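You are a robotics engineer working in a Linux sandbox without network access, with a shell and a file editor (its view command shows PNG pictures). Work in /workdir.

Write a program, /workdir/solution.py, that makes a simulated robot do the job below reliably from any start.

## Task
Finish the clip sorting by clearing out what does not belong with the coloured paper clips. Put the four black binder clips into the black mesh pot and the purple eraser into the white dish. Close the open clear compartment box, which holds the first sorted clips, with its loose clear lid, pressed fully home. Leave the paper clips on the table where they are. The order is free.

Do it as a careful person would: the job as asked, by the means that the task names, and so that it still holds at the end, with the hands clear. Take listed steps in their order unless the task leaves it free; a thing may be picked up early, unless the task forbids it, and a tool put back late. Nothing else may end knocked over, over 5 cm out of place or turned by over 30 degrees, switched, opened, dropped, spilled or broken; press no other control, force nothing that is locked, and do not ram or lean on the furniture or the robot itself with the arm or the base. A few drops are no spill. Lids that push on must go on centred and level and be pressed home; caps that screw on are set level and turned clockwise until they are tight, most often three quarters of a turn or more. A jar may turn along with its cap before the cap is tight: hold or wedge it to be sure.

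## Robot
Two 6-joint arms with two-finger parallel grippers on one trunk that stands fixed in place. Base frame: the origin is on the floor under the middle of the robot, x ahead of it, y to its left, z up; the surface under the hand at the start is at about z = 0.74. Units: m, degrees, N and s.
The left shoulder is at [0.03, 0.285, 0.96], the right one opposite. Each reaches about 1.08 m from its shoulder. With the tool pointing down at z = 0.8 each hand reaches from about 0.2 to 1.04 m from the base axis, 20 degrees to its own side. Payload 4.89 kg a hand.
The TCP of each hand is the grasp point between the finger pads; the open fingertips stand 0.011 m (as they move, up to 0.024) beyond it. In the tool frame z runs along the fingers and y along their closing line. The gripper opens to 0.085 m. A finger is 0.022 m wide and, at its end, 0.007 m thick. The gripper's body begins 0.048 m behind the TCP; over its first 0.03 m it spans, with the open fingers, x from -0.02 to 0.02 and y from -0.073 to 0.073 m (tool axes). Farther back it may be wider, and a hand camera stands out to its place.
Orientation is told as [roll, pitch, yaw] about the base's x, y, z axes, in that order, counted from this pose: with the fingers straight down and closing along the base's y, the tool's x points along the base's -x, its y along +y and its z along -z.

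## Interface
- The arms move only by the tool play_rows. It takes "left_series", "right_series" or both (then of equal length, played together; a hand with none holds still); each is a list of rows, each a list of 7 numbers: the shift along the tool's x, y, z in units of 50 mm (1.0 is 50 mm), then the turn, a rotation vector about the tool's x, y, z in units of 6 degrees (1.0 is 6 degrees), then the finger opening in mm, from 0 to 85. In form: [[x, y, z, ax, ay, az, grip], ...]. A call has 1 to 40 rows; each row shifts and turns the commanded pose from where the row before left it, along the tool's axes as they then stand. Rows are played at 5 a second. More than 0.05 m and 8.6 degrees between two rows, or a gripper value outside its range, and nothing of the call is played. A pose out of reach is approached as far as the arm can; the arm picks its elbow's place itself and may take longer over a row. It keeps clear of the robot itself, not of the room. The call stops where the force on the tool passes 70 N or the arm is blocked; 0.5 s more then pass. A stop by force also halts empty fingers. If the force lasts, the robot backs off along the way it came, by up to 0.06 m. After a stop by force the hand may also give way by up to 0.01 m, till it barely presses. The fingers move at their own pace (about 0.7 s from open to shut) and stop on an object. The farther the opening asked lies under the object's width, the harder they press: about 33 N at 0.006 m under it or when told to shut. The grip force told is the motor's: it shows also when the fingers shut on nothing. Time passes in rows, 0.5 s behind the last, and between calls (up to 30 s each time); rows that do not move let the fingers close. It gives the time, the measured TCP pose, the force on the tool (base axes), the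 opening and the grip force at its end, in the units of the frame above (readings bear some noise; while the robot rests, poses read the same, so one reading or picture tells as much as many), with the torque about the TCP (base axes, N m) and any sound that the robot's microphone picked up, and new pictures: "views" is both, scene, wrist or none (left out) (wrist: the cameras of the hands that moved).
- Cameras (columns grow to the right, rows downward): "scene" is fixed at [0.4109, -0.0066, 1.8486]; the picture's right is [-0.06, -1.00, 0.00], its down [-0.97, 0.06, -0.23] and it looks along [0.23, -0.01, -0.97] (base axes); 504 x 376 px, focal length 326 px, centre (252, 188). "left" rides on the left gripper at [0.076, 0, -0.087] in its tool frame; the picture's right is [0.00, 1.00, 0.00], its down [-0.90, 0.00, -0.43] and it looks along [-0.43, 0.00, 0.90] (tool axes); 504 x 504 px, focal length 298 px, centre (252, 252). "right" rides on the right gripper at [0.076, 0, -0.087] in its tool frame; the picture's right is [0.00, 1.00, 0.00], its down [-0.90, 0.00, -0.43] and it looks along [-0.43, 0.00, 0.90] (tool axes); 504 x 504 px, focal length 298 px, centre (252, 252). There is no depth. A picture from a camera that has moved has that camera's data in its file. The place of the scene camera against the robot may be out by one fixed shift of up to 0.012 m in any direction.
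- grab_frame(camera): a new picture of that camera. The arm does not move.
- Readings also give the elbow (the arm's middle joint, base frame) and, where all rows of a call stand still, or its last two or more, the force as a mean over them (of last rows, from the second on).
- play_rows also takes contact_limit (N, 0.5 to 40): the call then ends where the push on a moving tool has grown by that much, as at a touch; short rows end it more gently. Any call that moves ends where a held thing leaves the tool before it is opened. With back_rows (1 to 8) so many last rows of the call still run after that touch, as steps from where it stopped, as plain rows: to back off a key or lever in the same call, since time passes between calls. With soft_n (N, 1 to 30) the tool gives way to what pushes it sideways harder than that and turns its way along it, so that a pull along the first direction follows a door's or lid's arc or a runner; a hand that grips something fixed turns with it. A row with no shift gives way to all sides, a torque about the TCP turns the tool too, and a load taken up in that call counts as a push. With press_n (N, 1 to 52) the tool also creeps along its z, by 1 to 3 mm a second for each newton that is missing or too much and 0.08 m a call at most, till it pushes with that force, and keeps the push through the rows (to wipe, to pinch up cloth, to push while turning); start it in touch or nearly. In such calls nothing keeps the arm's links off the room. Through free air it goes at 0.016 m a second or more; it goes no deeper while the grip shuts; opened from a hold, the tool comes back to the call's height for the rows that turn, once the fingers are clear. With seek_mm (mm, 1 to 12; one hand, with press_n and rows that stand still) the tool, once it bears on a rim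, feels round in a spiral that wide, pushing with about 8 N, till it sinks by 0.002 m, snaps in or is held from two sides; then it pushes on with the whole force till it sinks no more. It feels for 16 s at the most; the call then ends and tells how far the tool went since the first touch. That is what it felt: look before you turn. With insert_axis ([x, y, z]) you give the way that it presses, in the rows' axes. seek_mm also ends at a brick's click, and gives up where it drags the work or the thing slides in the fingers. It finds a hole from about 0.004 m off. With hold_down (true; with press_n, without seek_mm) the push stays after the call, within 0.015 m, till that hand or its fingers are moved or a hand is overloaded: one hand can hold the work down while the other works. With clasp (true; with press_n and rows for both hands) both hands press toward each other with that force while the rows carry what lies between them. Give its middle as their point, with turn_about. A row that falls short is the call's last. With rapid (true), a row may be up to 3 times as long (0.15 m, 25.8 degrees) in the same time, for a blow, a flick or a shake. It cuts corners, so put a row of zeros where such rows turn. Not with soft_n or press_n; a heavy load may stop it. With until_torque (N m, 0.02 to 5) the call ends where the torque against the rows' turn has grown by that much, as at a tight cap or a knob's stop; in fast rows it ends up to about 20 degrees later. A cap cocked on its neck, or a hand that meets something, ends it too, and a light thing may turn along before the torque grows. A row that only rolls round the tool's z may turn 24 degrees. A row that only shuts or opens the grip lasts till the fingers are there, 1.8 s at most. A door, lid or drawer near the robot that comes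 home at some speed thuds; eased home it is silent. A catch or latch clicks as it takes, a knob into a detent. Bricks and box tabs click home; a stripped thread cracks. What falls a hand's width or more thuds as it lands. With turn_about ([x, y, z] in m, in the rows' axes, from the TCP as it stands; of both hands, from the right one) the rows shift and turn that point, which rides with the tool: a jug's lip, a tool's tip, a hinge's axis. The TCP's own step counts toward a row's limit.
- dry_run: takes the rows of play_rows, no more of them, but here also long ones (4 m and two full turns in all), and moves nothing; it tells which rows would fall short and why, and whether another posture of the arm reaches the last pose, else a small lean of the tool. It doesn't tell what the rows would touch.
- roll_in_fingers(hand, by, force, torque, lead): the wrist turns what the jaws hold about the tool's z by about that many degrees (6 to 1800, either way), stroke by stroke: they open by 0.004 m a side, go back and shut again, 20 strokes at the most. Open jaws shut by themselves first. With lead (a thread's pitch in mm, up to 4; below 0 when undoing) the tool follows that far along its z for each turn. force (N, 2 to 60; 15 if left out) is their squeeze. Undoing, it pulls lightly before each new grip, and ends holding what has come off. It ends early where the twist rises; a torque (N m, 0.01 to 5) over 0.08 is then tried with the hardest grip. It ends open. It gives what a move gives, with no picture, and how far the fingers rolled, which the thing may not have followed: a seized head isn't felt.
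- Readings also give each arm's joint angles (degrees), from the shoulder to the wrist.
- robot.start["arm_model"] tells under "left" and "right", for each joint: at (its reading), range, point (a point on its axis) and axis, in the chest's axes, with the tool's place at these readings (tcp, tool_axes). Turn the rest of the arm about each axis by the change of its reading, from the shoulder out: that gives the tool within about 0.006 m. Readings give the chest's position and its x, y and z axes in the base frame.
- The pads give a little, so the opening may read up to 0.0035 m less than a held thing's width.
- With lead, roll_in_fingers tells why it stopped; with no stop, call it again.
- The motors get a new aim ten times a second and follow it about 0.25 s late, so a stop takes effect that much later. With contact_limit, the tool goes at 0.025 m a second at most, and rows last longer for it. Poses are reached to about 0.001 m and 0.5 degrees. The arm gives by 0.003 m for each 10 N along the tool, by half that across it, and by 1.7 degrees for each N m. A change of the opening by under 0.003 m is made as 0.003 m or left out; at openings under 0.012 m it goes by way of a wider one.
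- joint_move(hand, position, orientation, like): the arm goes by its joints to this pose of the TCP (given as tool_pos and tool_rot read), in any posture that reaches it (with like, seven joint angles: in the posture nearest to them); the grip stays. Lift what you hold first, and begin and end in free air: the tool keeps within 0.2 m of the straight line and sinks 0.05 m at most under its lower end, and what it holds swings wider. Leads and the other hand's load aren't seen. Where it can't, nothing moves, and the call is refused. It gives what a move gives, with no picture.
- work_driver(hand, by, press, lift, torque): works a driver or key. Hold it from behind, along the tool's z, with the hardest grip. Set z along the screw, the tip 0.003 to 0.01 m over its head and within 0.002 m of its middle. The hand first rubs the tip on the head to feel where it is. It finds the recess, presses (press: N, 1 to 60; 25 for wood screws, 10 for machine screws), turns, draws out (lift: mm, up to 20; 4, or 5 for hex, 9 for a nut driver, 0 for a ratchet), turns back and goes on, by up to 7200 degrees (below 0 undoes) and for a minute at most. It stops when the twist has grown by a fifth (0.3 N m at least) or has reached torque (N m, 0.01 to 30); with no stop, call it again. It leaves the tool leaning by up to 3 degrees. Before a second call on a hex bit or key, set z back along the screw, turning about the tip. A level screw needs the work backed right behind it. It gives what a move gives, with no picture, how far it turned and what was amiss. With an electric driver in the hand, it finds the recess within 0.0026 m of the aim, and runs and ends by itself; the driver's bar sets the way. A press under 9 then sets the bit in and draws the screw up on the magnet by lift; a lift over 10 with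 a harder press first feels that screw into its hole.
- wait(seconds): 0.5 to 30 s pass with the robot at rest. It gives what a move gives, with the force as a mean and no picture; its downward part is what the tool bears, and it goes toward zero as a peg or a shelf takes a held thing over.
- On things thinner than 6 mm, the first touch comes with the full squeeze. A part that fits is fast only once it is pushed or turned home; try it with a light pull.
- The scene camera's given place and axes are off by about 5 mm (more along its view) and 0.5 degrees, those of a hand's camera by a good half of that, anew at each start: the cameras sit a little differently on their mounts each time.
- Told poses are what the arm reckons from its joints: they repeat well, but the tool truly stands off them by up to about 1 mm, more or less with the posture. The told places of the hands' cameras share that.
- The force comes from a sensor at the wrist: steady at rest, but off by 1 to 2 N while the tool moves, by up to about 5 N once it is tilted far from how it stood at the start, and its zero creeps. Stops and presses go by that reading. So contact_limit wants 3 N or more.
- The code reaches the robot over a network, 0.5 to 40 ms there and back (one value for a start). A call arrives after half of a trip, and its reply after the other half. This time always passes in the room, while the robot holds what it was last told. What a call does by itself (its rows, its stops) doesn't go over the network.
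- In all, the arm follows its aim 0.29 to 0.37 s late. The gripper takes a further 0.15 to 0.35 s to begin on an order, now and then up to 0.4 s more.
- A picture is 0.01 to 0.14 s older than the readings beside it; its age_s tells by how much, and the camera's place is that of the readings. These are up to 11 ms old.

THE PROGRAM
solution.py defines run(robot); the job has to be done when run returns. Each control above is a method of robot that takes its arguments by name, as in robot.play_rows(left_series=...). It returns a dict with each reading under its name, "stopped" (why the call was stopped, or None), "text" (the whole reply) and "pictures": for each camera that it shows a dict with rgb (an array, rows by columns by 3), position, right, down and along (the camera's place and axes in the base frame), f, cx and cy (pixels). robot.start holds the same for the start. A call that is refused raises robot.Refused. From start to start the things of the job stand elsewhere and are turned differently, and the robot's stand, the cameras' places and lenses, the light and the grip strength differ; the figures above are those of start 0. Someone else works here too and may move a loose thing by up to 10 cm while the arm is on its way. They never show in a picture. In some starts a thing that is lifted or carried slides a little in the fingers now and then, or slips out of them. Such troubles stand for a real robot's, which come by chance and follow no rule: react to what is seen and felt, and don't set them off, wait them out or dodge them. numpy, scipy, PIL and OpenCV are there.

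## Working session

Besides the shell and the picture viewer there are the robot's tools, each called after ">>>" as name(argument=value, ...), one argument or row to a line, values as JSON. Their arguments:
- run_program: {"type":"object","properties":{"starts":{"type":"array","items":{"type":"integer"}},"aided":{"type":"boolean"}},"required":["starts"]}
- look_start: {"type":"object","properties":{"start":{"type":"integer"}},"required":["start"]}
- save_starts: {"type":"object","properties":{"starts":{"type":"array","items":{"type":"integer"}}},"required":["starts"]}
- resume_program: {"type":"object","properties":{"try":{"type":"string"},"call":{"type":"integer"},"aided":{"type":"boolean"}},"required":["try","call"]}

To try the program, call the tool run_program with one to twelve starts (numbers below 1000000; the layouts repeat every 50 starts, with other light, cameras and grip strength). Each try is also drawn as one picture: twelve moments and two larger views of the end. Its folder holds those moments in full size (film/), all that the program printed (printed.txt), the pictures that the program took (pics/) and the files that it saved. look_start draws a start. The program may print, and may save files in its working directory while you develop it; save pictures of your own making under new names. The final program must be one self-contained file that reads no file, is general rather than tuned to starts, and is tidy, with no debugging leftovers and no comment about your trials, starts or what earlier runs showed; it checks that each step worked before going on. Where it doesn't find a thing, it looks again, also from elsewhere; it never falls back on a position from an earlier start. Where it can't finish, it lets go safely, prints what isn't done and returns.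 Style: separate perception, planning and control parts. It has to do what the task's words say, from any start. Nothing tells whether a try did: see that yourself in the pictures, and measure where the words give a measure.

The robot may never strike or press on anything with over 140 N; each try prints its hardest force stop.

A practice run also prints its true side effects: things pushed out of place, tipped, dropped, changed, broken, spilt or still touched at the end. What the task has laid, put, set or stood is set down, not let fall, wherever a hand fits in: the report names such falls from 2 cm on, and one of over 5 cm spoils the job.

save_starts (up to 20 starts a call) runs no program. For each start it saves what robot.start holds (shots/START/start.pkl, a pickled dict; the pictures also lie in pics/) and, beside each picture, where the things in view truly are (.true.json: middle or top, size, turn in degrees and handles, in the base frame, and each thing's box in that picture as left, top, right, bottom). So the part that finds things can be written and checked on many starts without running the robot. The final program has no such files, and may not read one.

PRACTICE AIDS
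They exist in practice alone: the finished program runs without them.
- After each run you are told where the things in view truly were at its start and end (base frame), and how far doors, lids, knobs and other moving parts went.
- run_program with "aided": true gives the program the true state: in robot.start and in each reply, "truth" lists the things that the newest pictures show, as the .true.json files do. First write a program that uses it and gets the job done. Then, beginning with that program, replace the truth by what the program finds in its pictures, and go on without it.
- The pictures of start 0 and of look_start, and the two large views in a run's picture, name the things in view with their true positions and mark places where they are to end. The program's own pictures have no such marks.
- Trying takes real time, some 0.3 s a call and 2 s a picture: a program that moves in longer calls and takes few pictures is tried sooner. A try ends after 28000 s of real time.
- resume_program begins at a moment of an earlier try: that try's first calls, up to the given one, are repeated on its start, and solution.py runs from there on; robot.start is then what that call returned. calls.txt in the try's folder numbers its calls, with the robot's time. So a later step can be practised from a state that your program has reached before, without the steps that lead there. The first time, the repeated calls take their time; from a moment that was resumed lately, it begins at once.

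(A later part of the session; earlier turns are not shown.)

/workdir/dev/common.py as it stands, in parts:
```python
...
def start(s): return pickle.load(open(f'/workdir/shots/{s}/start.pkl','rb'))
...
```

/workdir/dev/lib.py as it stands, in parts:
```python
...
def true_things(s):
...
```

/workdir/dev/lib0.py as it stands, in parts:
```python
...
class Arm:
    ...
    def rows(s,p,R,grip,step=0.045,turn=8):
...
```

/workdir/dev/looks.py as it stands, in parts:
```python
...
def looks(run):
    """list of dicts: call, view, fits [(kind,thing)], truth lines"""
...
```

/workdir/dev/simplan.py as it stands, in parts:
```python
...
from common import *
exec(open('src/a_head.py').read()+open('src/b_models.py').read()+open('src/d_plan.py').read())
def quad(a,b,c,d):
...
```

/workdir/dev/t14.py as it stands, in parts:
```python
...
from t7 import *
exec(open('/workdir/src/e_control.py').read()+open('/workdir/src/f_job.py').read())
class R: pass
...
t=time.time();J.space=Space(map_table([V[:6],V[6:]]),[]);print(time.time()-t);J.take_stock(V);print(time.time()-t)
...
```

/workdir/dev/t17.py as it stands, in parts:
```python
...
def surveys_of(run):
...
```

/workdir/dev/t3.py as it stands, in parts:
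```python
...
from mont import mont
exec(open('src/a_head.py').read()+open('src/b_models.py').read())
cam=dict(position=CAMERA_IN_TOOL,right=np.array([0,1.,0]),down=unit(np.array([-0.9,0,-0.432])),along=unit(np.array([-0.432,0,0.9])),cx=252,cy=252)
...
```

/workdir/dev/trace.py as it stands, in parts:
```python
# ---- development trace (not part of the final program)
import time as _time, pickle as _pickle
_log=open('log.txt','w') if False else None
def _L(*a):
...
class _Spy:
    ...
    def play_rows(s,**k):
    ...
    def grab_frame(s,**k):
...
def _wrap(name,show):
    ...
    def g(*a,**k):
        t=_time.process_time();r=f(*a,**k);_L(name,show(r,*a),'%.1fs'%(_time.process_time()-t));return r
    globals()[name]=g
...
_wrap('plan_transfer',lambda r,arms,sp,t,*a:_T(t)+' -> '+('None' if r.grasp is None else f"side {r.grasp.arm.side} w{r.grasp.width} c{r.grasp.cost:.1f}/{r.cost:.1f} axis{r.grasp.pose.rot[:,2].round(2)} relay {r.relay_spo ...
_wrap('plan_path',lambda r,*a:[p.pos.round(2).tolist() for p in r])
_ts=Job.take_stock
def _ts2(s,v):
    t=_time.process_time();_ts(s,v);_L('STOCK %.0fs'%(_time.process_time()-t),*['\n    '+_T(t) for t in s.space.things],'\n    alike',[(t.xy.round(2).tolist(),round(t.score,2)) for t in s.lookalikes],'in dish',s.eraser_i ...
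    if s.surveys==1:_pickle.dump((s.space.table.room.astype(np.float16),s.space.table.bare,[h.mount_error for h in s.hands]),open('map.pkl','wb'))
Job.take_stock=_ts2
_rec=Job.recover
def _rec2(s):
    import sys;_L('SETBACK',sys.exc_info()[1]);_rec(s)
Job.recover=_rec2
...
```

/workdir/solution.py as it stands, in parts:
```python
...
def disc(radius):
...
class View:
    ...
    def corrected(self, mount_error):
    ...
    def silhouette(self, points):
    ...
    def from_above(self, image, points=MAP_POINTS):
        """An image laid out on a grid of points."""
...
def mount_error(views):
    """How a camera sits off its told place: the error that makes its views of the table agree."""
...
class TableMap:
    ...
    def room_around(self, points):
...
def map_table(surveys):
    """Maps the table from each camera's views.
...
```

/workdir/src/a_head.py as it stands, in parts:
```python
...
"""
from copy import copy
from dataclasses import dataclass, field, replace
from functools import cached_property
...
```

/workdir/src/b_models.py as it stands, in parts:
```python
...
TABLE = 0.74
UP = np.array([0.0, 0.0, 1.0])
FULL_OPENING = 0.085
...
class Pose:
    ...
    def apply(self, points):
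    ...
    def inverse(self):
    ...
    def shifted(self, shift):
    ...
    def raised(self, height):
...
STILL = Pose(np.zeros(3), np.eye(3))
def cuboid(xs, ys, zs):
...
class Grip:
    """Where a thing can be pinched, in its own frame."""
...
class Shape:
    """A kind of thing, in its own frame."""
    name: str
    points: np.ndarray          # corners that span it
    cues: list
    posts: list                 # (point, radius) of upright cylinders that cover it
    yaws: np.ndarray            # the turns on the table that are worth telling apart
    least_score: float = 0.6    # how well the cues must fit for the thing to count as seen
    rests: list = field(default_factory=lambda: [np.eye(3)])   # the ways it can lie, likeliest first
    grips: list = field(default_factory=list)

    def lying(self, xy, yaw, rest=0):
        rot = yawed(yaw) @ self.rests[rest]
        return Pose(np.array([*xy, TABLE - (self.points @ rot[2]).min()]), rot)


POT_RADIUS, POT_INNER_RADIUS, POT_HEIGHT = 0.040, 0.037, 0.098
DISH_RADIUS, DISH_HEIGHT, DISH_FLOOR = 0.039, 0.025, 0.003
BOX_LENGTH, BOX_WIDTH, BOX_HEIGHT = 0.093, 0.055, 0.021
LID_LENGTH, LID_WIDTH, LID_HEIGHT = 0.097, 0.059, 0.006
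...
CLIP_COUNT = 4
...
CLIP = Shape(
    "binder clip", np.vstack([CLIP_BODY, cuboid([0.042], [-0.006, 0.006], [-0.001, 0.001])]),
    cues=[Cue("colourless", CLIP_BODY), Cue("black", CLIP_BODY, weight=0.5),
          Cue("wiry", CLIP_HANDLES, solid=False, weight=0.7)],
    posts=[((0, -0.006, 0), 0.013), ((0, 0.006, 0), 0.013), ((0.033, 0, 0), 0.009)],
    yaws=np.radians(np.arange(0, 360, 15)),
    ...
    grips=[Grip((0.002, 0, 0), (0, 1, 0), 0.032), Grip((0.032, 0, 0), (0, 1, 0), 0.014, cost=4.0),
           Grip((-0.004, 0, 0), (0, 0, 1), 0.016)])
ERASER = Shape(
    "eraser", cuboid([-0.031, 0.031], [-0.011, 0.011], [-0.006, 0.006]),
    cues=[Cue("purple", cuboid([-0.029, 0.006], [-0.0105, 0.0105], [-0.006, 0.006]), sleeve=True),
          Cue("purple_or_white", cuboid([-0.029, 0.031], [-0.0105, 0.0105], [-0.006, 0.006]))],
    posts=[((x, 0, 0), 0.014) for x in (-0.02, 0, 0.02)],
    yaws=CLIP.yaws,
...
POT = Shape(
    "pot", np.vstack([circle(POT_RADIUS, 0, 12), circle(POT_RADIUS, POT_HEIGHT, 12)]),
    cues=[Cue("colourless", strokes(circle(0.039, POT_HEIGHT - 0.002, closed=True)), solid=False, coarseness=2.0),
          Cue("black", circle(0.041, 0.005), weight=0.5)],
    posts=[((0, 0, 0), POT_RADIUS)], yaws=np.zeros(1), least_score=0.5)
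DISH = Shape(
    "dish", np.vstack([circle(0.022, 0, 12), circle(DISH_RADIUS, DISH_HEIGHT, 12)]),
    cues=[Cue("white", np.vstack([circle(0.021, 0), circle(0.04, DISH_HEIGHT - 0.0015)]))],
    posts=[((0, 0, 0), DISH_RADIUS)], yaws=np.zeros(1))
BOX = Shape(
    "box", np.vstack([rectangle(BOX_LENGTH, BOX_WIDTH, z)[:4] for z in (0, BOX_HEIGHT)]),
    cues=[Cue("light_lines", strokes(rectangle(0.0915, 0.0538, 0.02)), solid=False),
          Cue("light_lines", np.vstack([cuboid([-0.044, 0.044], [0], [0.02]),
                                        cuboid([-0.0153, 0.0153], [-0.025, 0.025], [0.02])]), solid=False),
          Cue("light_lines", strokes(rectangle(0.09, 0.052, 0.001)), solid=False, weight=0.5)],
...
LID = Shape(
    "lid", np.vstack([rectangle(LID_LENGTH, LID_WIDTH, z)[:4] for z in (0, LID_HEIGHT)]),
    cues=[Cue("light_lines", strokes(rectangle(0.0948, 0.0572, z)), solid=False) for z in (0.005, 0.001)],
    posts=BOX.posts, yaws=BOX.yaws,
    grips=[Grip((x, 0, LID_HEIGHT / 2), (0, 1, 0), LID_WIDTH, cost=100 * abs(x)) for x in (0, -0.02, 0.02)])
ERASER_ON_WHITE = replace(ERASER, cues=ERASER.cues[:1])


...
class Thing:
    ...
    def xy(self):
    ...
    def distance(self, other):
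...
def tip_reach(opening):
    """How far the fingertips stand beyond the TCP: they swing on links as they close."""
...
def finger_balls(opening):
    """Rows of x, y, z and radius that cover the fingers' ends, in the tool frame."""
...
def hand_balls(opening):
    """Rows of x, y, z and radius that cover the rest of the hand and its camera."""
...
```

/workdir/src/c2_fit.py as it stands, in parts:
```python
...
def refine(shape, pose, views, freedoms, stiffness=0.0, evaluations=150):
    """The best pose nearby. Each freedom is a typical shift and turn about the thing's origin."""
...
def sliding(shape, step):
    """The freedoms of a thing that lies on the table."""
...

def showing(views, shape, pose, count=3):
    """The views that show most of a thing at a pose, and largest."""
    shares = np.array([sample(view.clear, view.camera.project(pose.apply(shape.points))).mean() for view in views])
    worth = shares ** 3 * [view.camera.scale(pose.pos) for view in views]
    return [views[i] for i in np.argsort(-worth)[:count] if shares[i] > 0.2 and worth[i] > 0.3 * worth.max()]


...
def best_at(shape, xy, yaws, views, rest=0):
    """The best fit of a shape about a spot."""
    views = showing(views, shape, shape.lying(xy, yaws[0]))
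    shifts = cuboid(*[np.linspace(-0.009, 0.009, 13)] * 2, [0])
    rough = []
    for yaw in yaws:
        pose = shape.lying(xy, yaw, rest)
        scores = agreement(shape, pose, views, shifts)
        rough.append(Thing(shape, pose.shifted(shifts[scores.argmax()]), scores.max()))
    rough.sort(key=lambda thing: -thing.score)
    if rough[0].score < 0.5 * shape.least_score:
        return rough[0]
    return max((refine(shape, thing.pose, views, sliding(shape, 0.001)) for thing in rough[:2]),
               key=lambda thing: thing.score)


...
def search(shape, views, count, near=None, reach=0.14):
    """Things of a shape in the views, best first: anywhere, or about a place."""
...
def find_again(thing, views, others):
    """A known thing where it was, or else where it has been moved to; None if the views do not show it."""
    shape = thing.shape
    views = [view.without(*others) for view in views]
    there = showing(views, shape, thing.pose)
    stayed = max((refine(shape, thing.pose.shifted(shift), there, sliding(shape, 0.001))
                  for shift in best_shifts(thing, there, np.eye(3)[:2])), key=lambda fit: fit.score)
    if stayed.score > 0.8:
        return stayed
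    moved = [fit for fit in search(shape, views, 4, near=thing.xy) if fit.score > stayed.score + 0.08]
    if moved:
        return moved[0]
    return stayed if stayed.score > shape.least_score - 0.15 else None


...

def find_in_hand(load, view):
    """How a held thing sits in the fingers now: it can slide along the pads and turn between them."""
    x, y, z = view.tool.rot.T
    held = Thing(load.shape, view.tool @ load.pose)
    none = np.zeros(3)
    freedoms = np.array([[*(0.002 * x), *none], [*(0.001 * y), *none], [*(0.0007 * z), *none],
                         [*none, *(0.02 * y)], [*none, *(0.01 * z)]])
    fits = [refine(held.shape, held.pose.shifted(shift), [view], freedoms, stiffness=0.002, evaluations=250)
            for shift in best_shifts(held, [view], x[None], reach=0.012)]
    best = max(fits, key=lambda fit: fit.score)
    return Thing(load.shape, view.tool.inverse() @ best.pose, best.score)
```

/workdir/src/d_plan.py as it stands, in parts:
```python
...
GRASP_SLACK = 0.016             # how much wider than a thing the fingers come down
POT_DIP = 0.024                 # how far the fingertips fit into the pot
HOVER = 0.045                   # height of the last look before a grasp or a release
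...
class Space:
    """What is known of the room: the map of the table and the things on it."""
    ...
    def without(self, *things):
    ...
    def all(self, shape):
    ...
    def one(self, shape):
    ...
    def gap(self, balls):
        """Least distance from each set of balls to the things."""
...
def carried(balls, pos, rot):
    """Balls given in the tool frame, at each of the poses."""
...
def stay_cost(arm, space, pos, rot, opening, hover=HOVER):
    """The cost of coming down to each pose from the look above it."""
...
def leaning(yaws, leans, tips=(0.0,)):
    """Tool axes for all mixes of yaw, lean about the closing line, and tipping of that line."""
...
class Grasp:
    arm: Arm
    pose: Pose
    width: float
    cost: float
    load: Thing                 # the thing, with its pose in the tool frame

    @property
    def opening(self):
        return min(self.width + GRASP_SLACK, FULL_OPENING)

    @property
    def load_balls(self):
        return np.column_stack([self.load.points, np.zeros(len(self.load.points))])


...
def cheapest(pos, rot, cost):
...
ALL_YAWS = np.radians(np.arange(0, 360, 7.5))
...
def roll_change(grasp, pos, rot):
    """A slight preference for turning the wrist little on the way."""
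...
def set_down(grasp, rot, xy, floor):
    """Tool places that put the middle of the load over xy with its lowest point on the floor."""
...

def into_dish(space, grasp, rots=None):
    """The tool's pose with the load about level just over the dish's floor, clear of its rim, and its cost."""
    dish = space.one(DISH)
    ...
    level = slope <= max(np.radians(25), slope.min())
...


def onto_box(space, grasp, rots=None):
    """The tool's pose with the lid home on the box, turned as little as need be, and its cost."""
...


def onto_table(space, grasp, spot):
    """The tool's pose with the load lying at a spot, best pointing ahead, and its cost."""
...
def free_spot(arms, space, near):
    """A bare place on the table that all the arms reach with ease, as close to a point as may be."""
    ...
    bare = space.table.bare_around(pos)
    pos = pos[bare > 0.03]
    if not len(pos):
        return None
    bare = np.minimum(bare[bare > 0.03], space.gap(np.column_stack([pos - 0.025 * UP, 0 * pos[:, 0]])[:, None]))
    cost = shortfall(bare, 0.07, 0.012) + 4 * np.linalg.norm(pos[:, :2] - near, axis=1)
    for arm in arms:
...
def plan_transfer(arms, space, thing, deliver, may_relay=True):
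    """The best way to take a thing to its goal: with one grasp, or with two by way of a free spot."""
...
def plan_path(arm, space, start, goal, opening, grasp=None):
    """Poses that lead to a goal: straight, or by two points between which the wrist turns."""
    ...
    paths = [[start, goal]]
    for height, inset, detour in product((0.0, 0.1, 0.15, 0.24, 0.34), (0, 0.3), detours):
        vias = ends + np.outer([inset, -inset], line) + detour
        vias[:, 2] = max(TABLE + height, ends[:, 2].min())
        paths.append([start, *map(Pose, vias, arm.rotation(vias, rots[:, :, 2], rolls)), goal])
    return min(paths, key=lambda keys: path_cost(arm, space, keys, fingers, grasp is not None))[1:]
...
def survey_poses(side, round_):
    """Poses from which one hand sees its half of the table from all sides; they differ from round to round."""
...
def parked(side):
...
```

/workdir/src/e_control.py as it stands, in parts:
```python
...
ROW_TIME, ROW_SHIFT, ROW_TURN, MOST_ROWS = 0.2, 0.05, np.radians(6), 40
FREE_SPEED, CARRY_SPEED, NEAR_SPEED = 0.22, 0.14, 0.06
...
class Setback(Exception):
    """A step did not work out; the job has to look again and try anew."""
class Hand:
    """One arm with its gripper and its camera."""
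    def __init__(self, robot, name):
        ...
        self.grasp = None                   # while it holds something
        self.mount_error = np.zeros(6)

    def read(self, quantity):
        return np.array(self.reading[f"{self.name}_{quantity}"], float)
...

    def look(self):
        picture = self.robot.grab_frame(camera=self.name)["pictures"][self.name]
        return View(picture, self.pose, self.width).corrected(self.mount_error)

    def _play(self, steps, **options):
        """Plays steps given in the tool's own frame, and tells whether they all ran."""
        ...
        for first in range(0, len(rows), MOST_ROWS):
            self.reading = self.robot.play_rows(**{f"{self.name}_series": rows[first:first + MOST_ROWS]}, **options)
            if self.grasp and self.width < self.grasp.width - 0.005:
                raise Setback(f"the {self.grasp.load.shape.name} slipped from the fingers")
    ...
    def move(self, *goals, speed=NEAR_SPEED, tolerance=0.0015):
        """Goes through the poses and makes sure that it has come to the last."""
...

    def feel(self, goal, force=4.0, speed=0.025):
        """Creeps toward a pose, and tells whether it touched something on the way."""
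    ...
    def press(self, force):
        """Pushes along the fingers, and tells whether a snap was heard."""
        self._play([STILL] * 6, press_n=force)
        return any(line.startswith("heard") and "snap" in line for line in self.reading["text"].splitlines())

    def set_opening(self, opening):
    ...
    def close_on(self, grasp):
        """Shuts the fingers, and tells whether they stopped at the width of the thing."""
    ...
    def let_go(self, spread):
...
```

View /workdir/view/h.png

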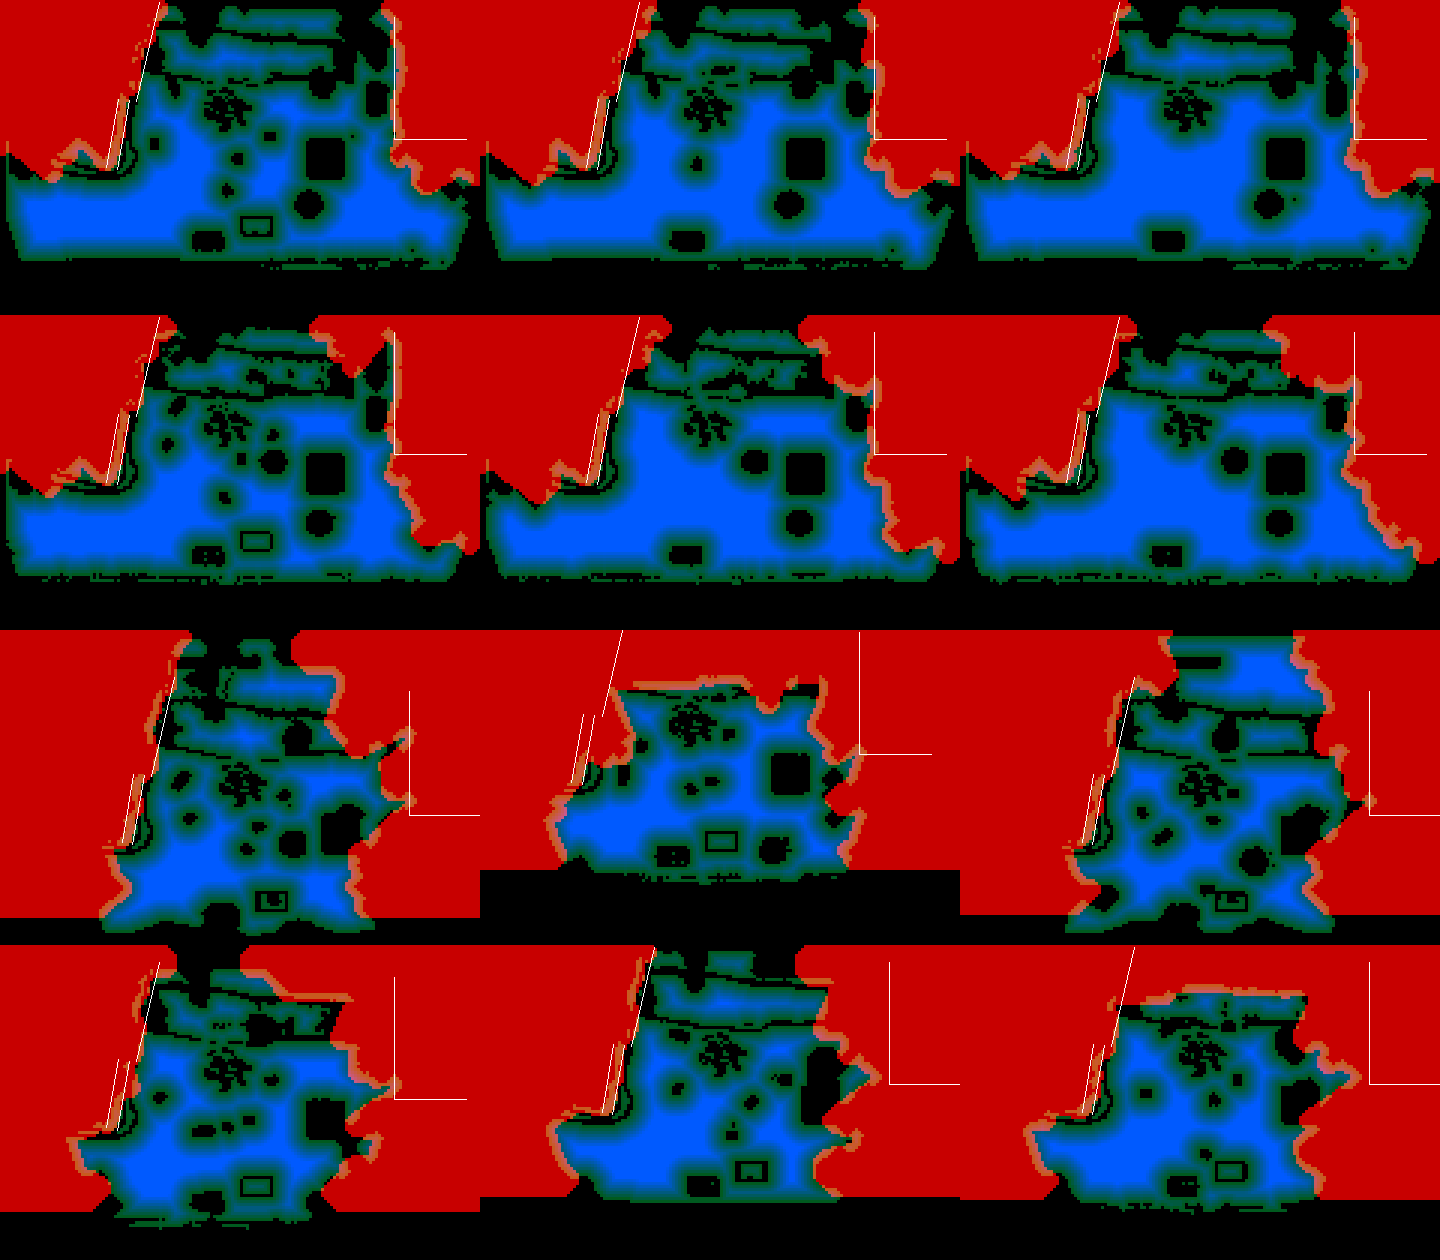

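```bash
cd /workdir; python3 - <<'E'
def sub(p,*pairs):
    s=open(p).read()
    for a,b in pairs:
        assert s.count(a)==1,(p,a,s.count(a))
        s=s.replace(a,b)
    open(p,'w').write(s)
sub('src/a_head.py',("from copy import copy\n","from contextlib import suppress\nfrom copy import copy\n"))
sub('src/b_models.py',
("ERASER_ON_WHITE = replace(ERASER, cues=ERASER.cues[:1])\n",""),
("DISH_RADIUS, DISH_HEIGHT, DISH_FLOOR = 0.039, 0.025, 0.003\n","DISH_RADIUS, DISH_HEIGHT = 0.039, 0.025\nDISH_PROFILE = ([0.021, DISH_RADIUS], [0.003, DISH_HEIGHT])     # radii and heights of its inner face\n"),
("    grips: list = field(default_factory=list)\n","    grips: list = field(default_factory=list)\n    uniform: bool = False       # its first cue fills its outline evenly\n"),
("           Grip((-0.004, 0, 0), (0, 0, 1), 0.016)])","           Grip((-0.004, 0, 0), (0, 0, 1), 0.016)],\n    uniform=True)"))
sub('src/a_head.py',("dataclass, field, replace","dataclass, field"))
sub('src/c2_fit.py',
('''def showing(views''','''def vetted(thing, views):
    """Caps the score of an evenly filled shape by how much its inside stands out from its surroundings."""
    if thing.shape.uniform and views:
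        cue, inside, around = thing.shape.cues[0], [], []
        for view in views:
            outline, scale = np.uint8(view.silhouette(thing.pose.apply(cue.points))), view.camera.scale(thing.pose.pos)
            ring = cv2.dilate(outline, disc(0.009 * scale)) - cv2.dilate(outline, disc(0.003 * scale))
            inside += list(getattr(view, cue.evidence)[view.clear * cv2.erode(outline, disc(0.0015 * scale)) > 0])
            around += list(getattr(view, cue.evidence)[view.clear * ring > 0])
        thing.score = min(thing.score, np.mean(inside or 0) - np.mean(around or 0) + 0.05)
    return thing


def showing(views'''),
('''    return max((refine(shape, thing.pose, views, sliding(shape, 0.001)) for thing in rough[:2]),
''','''    return max((vetted(refine(shape, thing.pose, views, sliding(shape, 0.001)), views) for thing in rough[:2]),
'''),
('''    stayed = max((refine(shape, thing.pose.shifted(shift), there, sliding(shape, 0.001))
''','''    stayed = max((vetted(refine(shape, thing.pose.shifted(shift), there, sliding(shape, 0.001)), there)
'''),
("shape.least_score - 0.15 else None","shape.least_score - 0.08 else None"),
('''def find_in_hand(''','''def eraser_lies_in(dish, views):
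    """Whether the eraser's sleeve shows in the dish, with nothing of it to speak of beyond the rim."""
    offsets = cuboid(*[np.arange(-0.06, 0.06, 0.001)] * 2, [0])
    points = dish.pose.pos + 0.024 * UP + offsets
    inside = np.linalg.norm(offsets, axis=1) < DISH_RADIUS
    for view in showing(views, DISH, dish.pose):
        purple = view.from_above(view.clear * view.purple, points) > 0.5
        if purple[inside].sum() > max(200, 5 * purple[~inside].sum()):
            return True
    return False


def find_in_hand('''))
s=open('src/d_plan.py').read()
i=s.index('def into_dish');j=s.index('def onto_box')
s=s[:i]+'''def over_dish(dish, balls):
    """How far each set of balls has to rise to be clear of the dish."""
    out, radius = np.linalg.norm(balls[..., :2] - dish.xy, axis=2), balls[..., 3]
    rise = TABLE + np.interp(out + radius / 2, *DISH_PROFILE) + radius - balls[..., 2]
    return np.where(out - radius < DISH_RADIUS + 0.003, rise, -np.inf).max(1)


def into_dish(space, grasp, rots=None):
    """The tool's pose with the load about level and just short of resting in the dish, and its cost."""
    dish = space.one(DISH)
    rot = leaning(ALL_YAWS, np.radians(np.arange(-60, 21, 5)))[0] if rots is None else rots
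    slope = np.arcsin(abs((rot @ grasp.load.pose.rot)[:, 2, 0]).clip(0, 1))
    level = slope <= max(np.radians(25), slope.min())
    rot, slope = rot[level], slope[level]
    pos = set_down(grasp, rot, dish.xy, TABLE)
    pos += np.outer(over_dish(dish, carried(grasp.load_balls, pos, rot)), UP)
    hand = np.vstack([finger_balls(grasp.width + 0.006), hand_balls(grasp.width + 0.006)])
    fall = (over_dish(dish, carried(hand, pos, rot)) + 0.002).clip(0)
    pos += np.outer(fall, UP)
    return cheapest(pos, rot, stay_cost(grasp.arm, space.without(dish), pos, rot, grasp.width) + (fall / 0.007) ** 2
                    + (slope / np.radians(12)) ** 2 + roll_change(grasp, pos, rot))


'''+s[j:]
open('src/d_plan.py','w').write(s)
sub('src/d_plan.py',
('''    for height, inset, detour in product((0.0, 0.1, 0.15, 0.24, 0.34), (0, 0.3), detours):
        vias = ends + np.outer([inset, -inset], line) + detour
        vias[:, 2] = max(TABLE + height, ends[:, 2].min())
''','''    profiles = [(shares, (height, height)) for shares in ((0, 1), (0.3, 0.7)) for height in (0, 0.1, 0.15, 0.24, 0.34)]
    profiles += [((share, share + 0.12), (0, goal.pos[2] - TABLE)) for share in (0.3, 0.5)]
    for (shares, heights), detour in product(profiles, detours):
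        vias = start.pos + np.outer(shares, line) + detour
        vias[:, 2] = np.maximum(TABLE + np.array(heights), ends[:, 2].min())
'''),
('''    pos = pos[bare > 0.03]
    if not len(pos):
        return None
    bare = np.minimum(bare[bare > 0.03], space.gap(np.column_stack([pos - 0.025 * UP, 0 * pos[:, 0]])[:, None]))
''','''    pos, bare = pos[bare > 0.03], bare[bare > 0.03]
    if not len(pos):
        return None
    bare = np.minimum(bare, space.gap(np.column_stack([pos - 0.025 * UP, 0 * bare])[:, None]))
'''))
sub('src/e_control.py',
('''        self.mount_error = np.zeros(6)
''','''        self.mount_error = np.zeros(6)
        self.snaps = 0                      # how many were heard while this hand worked
'''),
('''            self.reading = self.robot.play_rows(**{f"{self.name}_series": rows[first:first + MOST_ROWS]}, **options)
''','''            series = {f"{self.name}_series": rows[first:first + MOST_ROWS]}
            self.reading = self._call(self.robot.play_rows, **series, **options)
            self.snaps += sum(line.startswith("heard") and "snap" in line for line in self.reading["text"].splitlines())
'''),
('''    def look(self):
        picture = self.robot.grab_frame(camera=self.name)["pictures"][self.name]
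''','''    def _call(self, control, **arguments):
        try:
            return control(**arguments)
        except self.robot.Refused as refusal:
            raise Setback(f"the robot refused a call: {refusal}") from refusal

    def look(self):
        picture = self._call(self.robot.grab_frame, camera=self.name)["pictures"][self.name]
'''),
('''        """Pushes along the fingers, and tells whether a snap was heard."""
        self._play([STILL] * 6, press_n=force)
        return any(line.startswith("heard") and "snap" in line for line in self.reading["text"].splitlines())
''','''        """Pushes along the fingers."""
        self._play([STILL] * 6, press_n=force)
'''),
('''    def feel(self''','''    def rise(self, height, speed=NEAR_SPEED):
        self.move(self.pose.raised(height), speed=speed, tolerance=0.006)

    def feel(self'''),
('''    def _call(self''','''    @property
    def load(self):
        """The held thing where it is now."""
        return Thing(self.grasp.load.shape, self.pose @ self.grasp.load.pose)

    def _call(self'''))
E
cat > src/f_job.py <<'E'
# =========================================================================== job

MOST_STEPS, MOST_SETBACKS, MOST_SEARCHES = 36, 6, 3
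SURE_SCORE = 0.76                       # a fit that is believed wherever it lies
ABOVE_ALL = TABLE + POT_HEIGHT + 0.06   # from here the hand can go sideways whatever has happened


class Job:
    """Looks, takes the next step that is open, and looks again after every setback."""

    def __init__(self, robot):
        self.hands = [Hand(robot, "left"), Hand(robot, "right")]
        self.space = None
        self.surveys = 0
        self.lookalikes = None          # what resembles a clip but is none
        self.lid_home = self.eraser_in_dish = False
        self.clips_out = CLIP_COUNT     # how many are not yet in the pot
        self.setbacks = {LID: 0, CLIP: 0, ERASER: 0}

    # ------------------------------------------------------------------ looking

    def survey(self):
        """Both hands look the table over, and all that is known of it is worked out anew."""
        self.surveys += 1
        surveys = []
        for hand in self.hands:
            self.use(hand)
            first, *others = survey_poses(hand.arm.side, self.surveys - 1)
            self.withdraw(hand, first)
            views = [hand.look()]
            for pose in others:
                hand.move(pose, speed=FREE_SPEED, tolerance=0.01)
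                views.append(hand.look())
            if not hand.mount_error.any():
                hand.mount_error = mount_error(views[2:])
            surveys.append([view.corrected(hand.mount_error) for view in views])
        self.space = Space(map_table(surveys), [])
        self.take_stock([view for views in surveys for view in views])

    def take_stock(self, views):
        things = self.space.things
        for shape, count in ((POT, 4), (DISH, 4), (BOX, 8)):
            things += self.candidates(shape, views, count)[:1]
        self.eraser_in_dish = any(eraser_lies_in(dish, views) for dish in self.space.all(DISH))
        if not self.eraser_in_dish:
            things += self.candidates(ERASER, views, 4)[:1]
        if not self.lid_home:
            things += self.candidates(LID, views, 12)[:1]
        opaque = [thing for thing in things if thing.shape in (POT, DISH, ERASER)]
        clips = self.candidates(CLIP, [view.without(*opaque) for view in views], 14)
        if self.lookalikes is None:
            self.lookalikes = clips[CLIP_COUNT:]
        clips = [clip for clip in clips
                 if not any(clip.distance(other) < 0.02 and clip.score < other.score + 0.15 for other in self.lookalikes)]
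        self.clips_out = min(max(self.clips_out, sum(clip.score > SURE_SCORE for clip in clips)), CLIP_COUNT)
        things += clips[:self.clips_out]

    def candidates(self, shape, views, count):
        """Things of a shape, best first. A fit counts for less far from the other things or in unseen corners."""
        found = search(shape, views, count)
        middle = np.mean([thing.xy for thing in self.space.things] or [(0.7, 0.0)], axis=0)
        for thing in found:
            thing.score -= max(np.linalg.norm(thing.xy - middle) - 0.55, 0)
            if self.space.table.room_around(thing.pose.pos[None]) < 0.02:
                thing.score -= 0.15
        return sorted((thing for thing in found if thing.score > shape.least_score), key=lambda thing: -thing.score)

    def look(self, hand):
        """Takes a picture, and from it how the load sits in the fingers."""
        view = hand.look()
        if hand.grasp:
            behind = self.space.all(BOX) if hand.grasp.load.shape is LID else []
            load = find_in_hand(hand.grasp.load, view.without(*behind))
            if load.score > 0.35:
                hand.grasp.load = load
        return view

    def sighting(self, hand, thing):
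        """The thing as a new picture shows it, or None."""
        view = self.look(hand)
        others = [other for other in self.space.without(thing).things if other.shape in (CLIP, ERASER, POT)]
        return find_again(thing, [view], others + ([hand.load] if hand.grasp else []))

    def confirm(self, hand, thing):
        """Looks at a thing from close by, and from higher up if need be. Tells whether it is where it was."""
        seen = self.sighting(hand, thing)
        if seen is None:
            self.travel(hand, hand.pose.raised(0.15), tolerance=0.05)
            seen = self.sighting(hand, thing)
        if seen is None:
            raise Setback(f"the {thing.shape.name} is not where it was")
        stayed = np.linalg.norm(seen.points - thing.points, axis=1).max() < 0.008
        thing.pose = seen.pose
        return stayed

    # ------------------------------------------------------------------- moving

    def use(self, hand):
        """Gets the other arm out of the way."""
        for other in self.hands:
            if other is not hand:
                self.withdraw(other, parked(other.arm.side))

    def withdraw(self, hand, goal):
        """Takes an empty hand to a pose high over the table."""
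        if np.linalg.norm(hand.pose.pos - goal.pos) < 0.02:
            return
        hand.opening = FULL_OPENING
        if self.space:
            self.travel(hand, goal, tolerance=0.01)
        else:
            hand.move(hand.pose.raised(goal.pos[2] - hand.pose.pos[2]), goal, speed=FREE_SPEED, tolerance=0.01)

    def travel(self, hand, goal, tolerance=0.003):
        path = plan_path(hand.arm, self.space, hand.pose, goal, max(hand.opening, hand.width), hand.grasp)
        hand.move(*path, speed=CARRY_SPEED if hand.grasp else FREE_SPEED, tolerance=tolerance)

    def pick(self, thing, deliver):
        """Takes a thing off the table. Returns the hand, and the spot where it has to be handed over, if any."""
        for _ in range(4):
            plan = plan_transfer([hand.arm for hand in self.hands], self.space, thing, deliver)
            if plan.grasp is None:
                raise Setback(f"the {thing.shape.name} cannot be reached")
            grasp = plan.grasp
            hand = next(hand for hand in self.hands if hand.arm is grasp.arm)
            self.use(hand)
            hand.opening = FULL_OPENING
            self.travel(hand, grasp.pose.raised(HOVER))
            if self.confirm(hand, thing):
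                break
        else:
            raise Setback(f"the {thing.shape.name} does not stay in one place")
        grasp.pose = thing.pose @ grasp.load.pose.inverse()
        hand.opening = grasp.opening
        hand.move(grasp.pose.raised(0.026))
        self.descend(hand, grasp)
        grasp.pose = hand.pose
        grasp.load.pose = grasp.pose.inverse() @ thing.pose
        if not hand.close_on(grasp):
            raise Setback(f"the fingers missed the {thing.shape.name}")
        self.space.things.remove(thing)
        hand.rise(HOVER)
        self.look(hand)
        return hand, plan.relay_spot

    def descend(self, hand, grasp):
        """Brings the open fingers down beside a thing. For the flat lid, the table is felt for."""
        growth = tip_reach(grasp.width) - tip_reach(grasp.opening)
        flat = grasp.load.shape is LID and grasp.pose.apply(grasp.load.points)[:, 2].min() < TABLE + 0.002
        touched = hand.feel(grasp.pose.raised(-growth - 0.004) if flat else grasp.pose, speed=0.015)
        if touched and hand.pose.pos[2] > grasp.pose.pos[2] + (0.001 if flat else 0.003):
            raise Setback(f"a finger met something beside the {grasp.load.shape.name}")
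        if touched:
            hand.move(hand.pose.raised(growth + 0.0012), tolerance=0.001)

    def bring(self, hand, target, deliver, hover):
        """Carries the load over its target until a look shows both as planned. Returns the pose to go down to."""
        for _ in range(5):
            goal, cost = deliver(self.space, hand.grasp)
            if not np.isfinite(cost):
                raise Setback(f"the {target.shape.name} cannot be reached")
            self.travel(hand, goal.raised(hover))
            if self.confirm(hand, target):
                return deliver(self.space, hand.grasp, goal.rot[None])[0]
        raise Setback(f"the {target.shape.name} does not stay in one place")

    def lay_down(self, hand, spot=None):
        """Sets the load down on the table: at a spot, or else right under the hand."""
        if spot is not None:
            goal, cost = onto_table(self.space, hand.grasp, spot)
            if np.isfinite(cost):
                self.travel(hand, goal.raised(HOVER))
        hand.feel(hand.pose.raised(TABLE - 0.004 - hand.load.points[:, 2].min()))
        shape, pose = hand.load.shape, hand.load.pose
        hand.let_go(GRASP_SLACK - 0.004)
        hand.rise(HOVER)
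        rest = np.argmax([abs(pose.rot[2] @ rest[2]) for rest in shape.rests])
        yaw = np.arctan2(*(pose.rot @ shape.rests[rest][0])[1::-1])
        self.space.things.append(Thing(shape, shape.lying(pose.pos[:2], yaw, rest)))

    # -------------------------------------------------------------------- steps

    def close_box(self, lid):
        box = self.space.one(BOX)
        hand, _ = self.pick(lid, onto_box)
        for force in (22, 26, 30, 34):
            goal = self.bring(hand, box, onto_box, 0.028)
            hand.move(goal.raised(0.012), tolerance=0.001)
            snaps = hand.snaps
            hand.feel(goal.raised(-0.003), speed=0.01)
            hand.press(force)
            if hand.snaps > snaps:
                break
            hand.rise(0.028)
        else:
            raise Setback("the lid does not snap on")
        self.lid_home = True
        hand.let_go(GRASP_SLACK)
        hand.rise(HOVER)

    def clip_into_pot(self, clip):
        pot = self.space.one(POT)
        hand, spot = self.pick(clip, into_pot)
        if spot is not None:
            return self.lay_down(hand, spot)
        for _ in range(3):
            hover = POT_DIP + 0.02 + max(hand.grasp.load.points[:, 2].max() - tip_reach(hand.grasp.width), 0)
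            goal = self.bring(hand, pot, into_pot, hover)
            hand.move(goal.raised(hover))
            hand.feel(goal, force=3)
            seen = self.sighting(hand, pot)
            if hand.pose.pos[2] < goal.pos[2] + 0.008 and seen and seen.distance(pot) < 0.012:
                break
            hand.rise(hover)
        else:
            raise Setback("the binder clip does not go into the pot's mouth")
        hand.let_go(0.005)
        self.clips_out -= 1
        hand.move(goal.raised(hover), tolerance=0.004)

    def eraser_into_dish(self, eraser):
        dish = self.space.one(DISH)
        hand, spot = self.pick(eraser, into_dish)
        if spot is not None:
            return self.lay_down(hand, spot)
        goal = self.bring(hand, dish, into_dish, 0.035)
        hand.move(goal.raised(0.018))
        hand.feel(goal, force=3, speed=0.015)
        hand.let_go(0.006)
        hand.rise(0.035)
        hand.set_opening(FULL_OPENING)
        self.eraser_in_dish = eraser_lies_in(dish, [hand.look()])
        if not self.eraser_in_dish:
            raise Setback("the eraser is not seen in the dish")

    # ----------------------------------------------------------------- the whole

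    def next_step(self):
        """The next thing to move and the step that does it. The lid goes first, so nothing can fall into the box."""
        for shape, target, step in ((LID, BOX, self.close_box), (CLIP, POT, self.clip_into_pot),
                                    (ERASER, DISH, self.eraser_into_dish)):
            if self.space.all(shape) and self.space.all(target) and self.setbacks[shape] < MOST_SETBACKS:
                return min(self.space.all(shape), key=self.space.one(target).distance), step
        return None, None

    def work(self):
        """Takes steps for as long as the last survey shows any, and tells whether there was one."""
        for count in range(MOST_STEPS):
            thing, step = self.next_step()
            if step is None:
                return count > 0
            try:
                step(thing)
            except Setback:
                self.setbacks[thing.shape] += 1
                raise
        return True

    def recover(self, hand):
        """Frees a hand after a setback: what it still holds is set down, and it goes straight up."""
        if hand.grasp and hand.width < hand.grasp.width - 0.005:
            over_pot = any(hand.load.distance(pot) < POT_INNER_RADIUS for pot in self.space.all(POT))
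            self.clips_out -= over_pot and hand.load.shape is CLIP
            hand.grasp = None
        if hand.grasp:
            with suppress(Setback):
                hand.rise(HOVER)
                self.lay_down(hand, free_spot([hand.arm], self.space, hand.pose.pos[:2]))
        with suppress(Setback):
            if hand.grasp:
                self.lay_down(hand)
        hand.grasp = None
        with suppress(Setback):
            if hand.pose.pos[2] < ABOVE_ALL:
                hand.let_go(0.005)
                hand.rise(ABOVE_ALL - hand.pose.pos[2])

    def left_to_do(self):
        return [text for text, undone in (("the box is not closed", not self.lid_home),
                                          (f"binder clips not known to be in the pot: {self.clips_out}", self.clips_out),
                                          ("the eraser is not in the dish", not self.eraser_in_dish)) if undone]

    def run(self):
        """Surveys and works in turn, until a survey shows the job done or several show nothing more to try."""
        fruitless = 0
        while self.surveys < MOST_STEPS // 2 and fruitless < (MOST_SEARCHES if self.left_to_do() else 1):
            try:
                self.survey()
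                fruitless = 0 if self.work() else fruitless + 1
            except Setback as setback:
                print(f"Looking again, since {setback}.")
                fruitless = 0
                for hand in self.hands:
                    self.recover(hand)
        for hand in self.hands:
            with suppress(Setback):
                self.withdraw(hand, parked(hand.arm.side))
        print("Not done: " + "; ".join(self.left_to_do()) + "." if self.left_to_do() else "The job is done.")


def run(robot):
    Job(robot).run()
E
python3 - <<'E'
p='/workdir/dev/trace.py';s=open(p).read()
s=s.replace('''def _rec2(s):
    import sys;_L('SETBACK',sys.exc_info()[1]);_rec(s)''','''def _rec2(s,h):
    import sys
    if h is s.hands[0]: _L('SETBACK',sys.exc_info()[1])
    _rec(s,h)''')
s=s.replace("round(t.score,2)) for t in s.lookalikes],'in dish',s.eraser_in_dish)","round(float(t.score),2)) for t in s.lookalikes],'in dish',s.eraser_in_dish,'out',s.clips_out)")
s=s.replace("import time as _time, pickle as _pickle","import time as _time, pickle as _pickle, warnings as _w\n_w.filterwarnings('ignore','Gimbal')")
s=s.replace("    if s.surveys==1:_pickle","    _pickle.dump((s.space.table.room.astype(np.float16),s.space.table.bare.astype(np.float16)),open(f'map{s.surveys}.pkl','wb'))\n    if s.surveys==1:_pickle")
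s=s.replace("_wrap('plan_path'","_wrap('eraser_lies_in',lambda r,*a:r)\n_wrap('search',lambda r,sh,*a:sh.name+' '+str([(t.xy.round(2).tolist(),round(float(t.score),2)) for t in r]))\n_wrap('plan_path'")
s=s.replace("t=_time.process_time();r=f(*a,**k);_L","t=_time.process_time();r=f(*a,**k);_L")
open(p,'w').write(s)
E
sed -i 's/ERASER_ON_WHITE/ERASER/' dev/*.py; echo "from dataclasses import replace" >> dev/common.py; dev/build.sh dev/trace.py; python3 -m pyflakes solution.py 2>/dev/null | head; cat dev/t14.py; python3 - <<'E'
import sys;sys.path.insert(0,'/workdir/dev')
from t17 import *
for s in (0,3):
  T=true_things(s);dish=[t for t in T if t.shape is DISH][0]
  print([eraser_lies_in(dish,[l['get']() for l in S]) for S in surveys_of(f'runs/010_start{s}')[:5]],[eraser_lies_in(dish,[l['get']()]) for l in looks(f'runs/010_start{s}') if l['call']==(207 if s==0 else 164)])
E
```

```text
1520 solution.py
import sys;sys.path.insert(0,'/workdir')
from t7 import *
exec(open('/workdir/src/e_control.py').read()+open('/workdir/src/f_job.py').read())
class R: pass
s=20;r=R();r.start=start(s);J=Job(r);V=calibrated(s);J.surveys=1
t=time.time();J.space=Space(map_table([V[:6],V[6:]]),[]);print(time.time()-t);J.take_stock(V);print(time.time()-t)
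for th in J.space.things: print(th.shape.name,round(th.score,2),th.xy.round(3))
arms=[h.arm for h in J.hands]
for th in list(J.space.things):
    d={LID:onto_box,CLIP:into_pot,ERASER:into_dish}.get(th.shape)
    if d:
        t=time.time();g,spot=plan_transfer(arms,J.space,th,d,th.shape is not LID);t1=time.time()
        goal,c=d(J.space.without(th),g) if spot is None else onto_table(J.space.without(th),g,spot)
        p=plan_path(g.arm,J.space.without(th),g.pose.raised(HOVER),goal.raised(0.045),g.width,g)
        print(th.shape.name,g.arm.side,g.width,round(g.cost,1),round(c,1),g.pose.rot[:,2].round(2),spot,[q.pos.round(2).tolist() for q in p],round(t1-t,1),round(time.time()-t1,1))
        f=find_again(th,showing(V,th.shape,th.pose,1),[]);print('   ',f and f.score)
[False, False, True] [True]
[False, True, True, True, True] [True]
```

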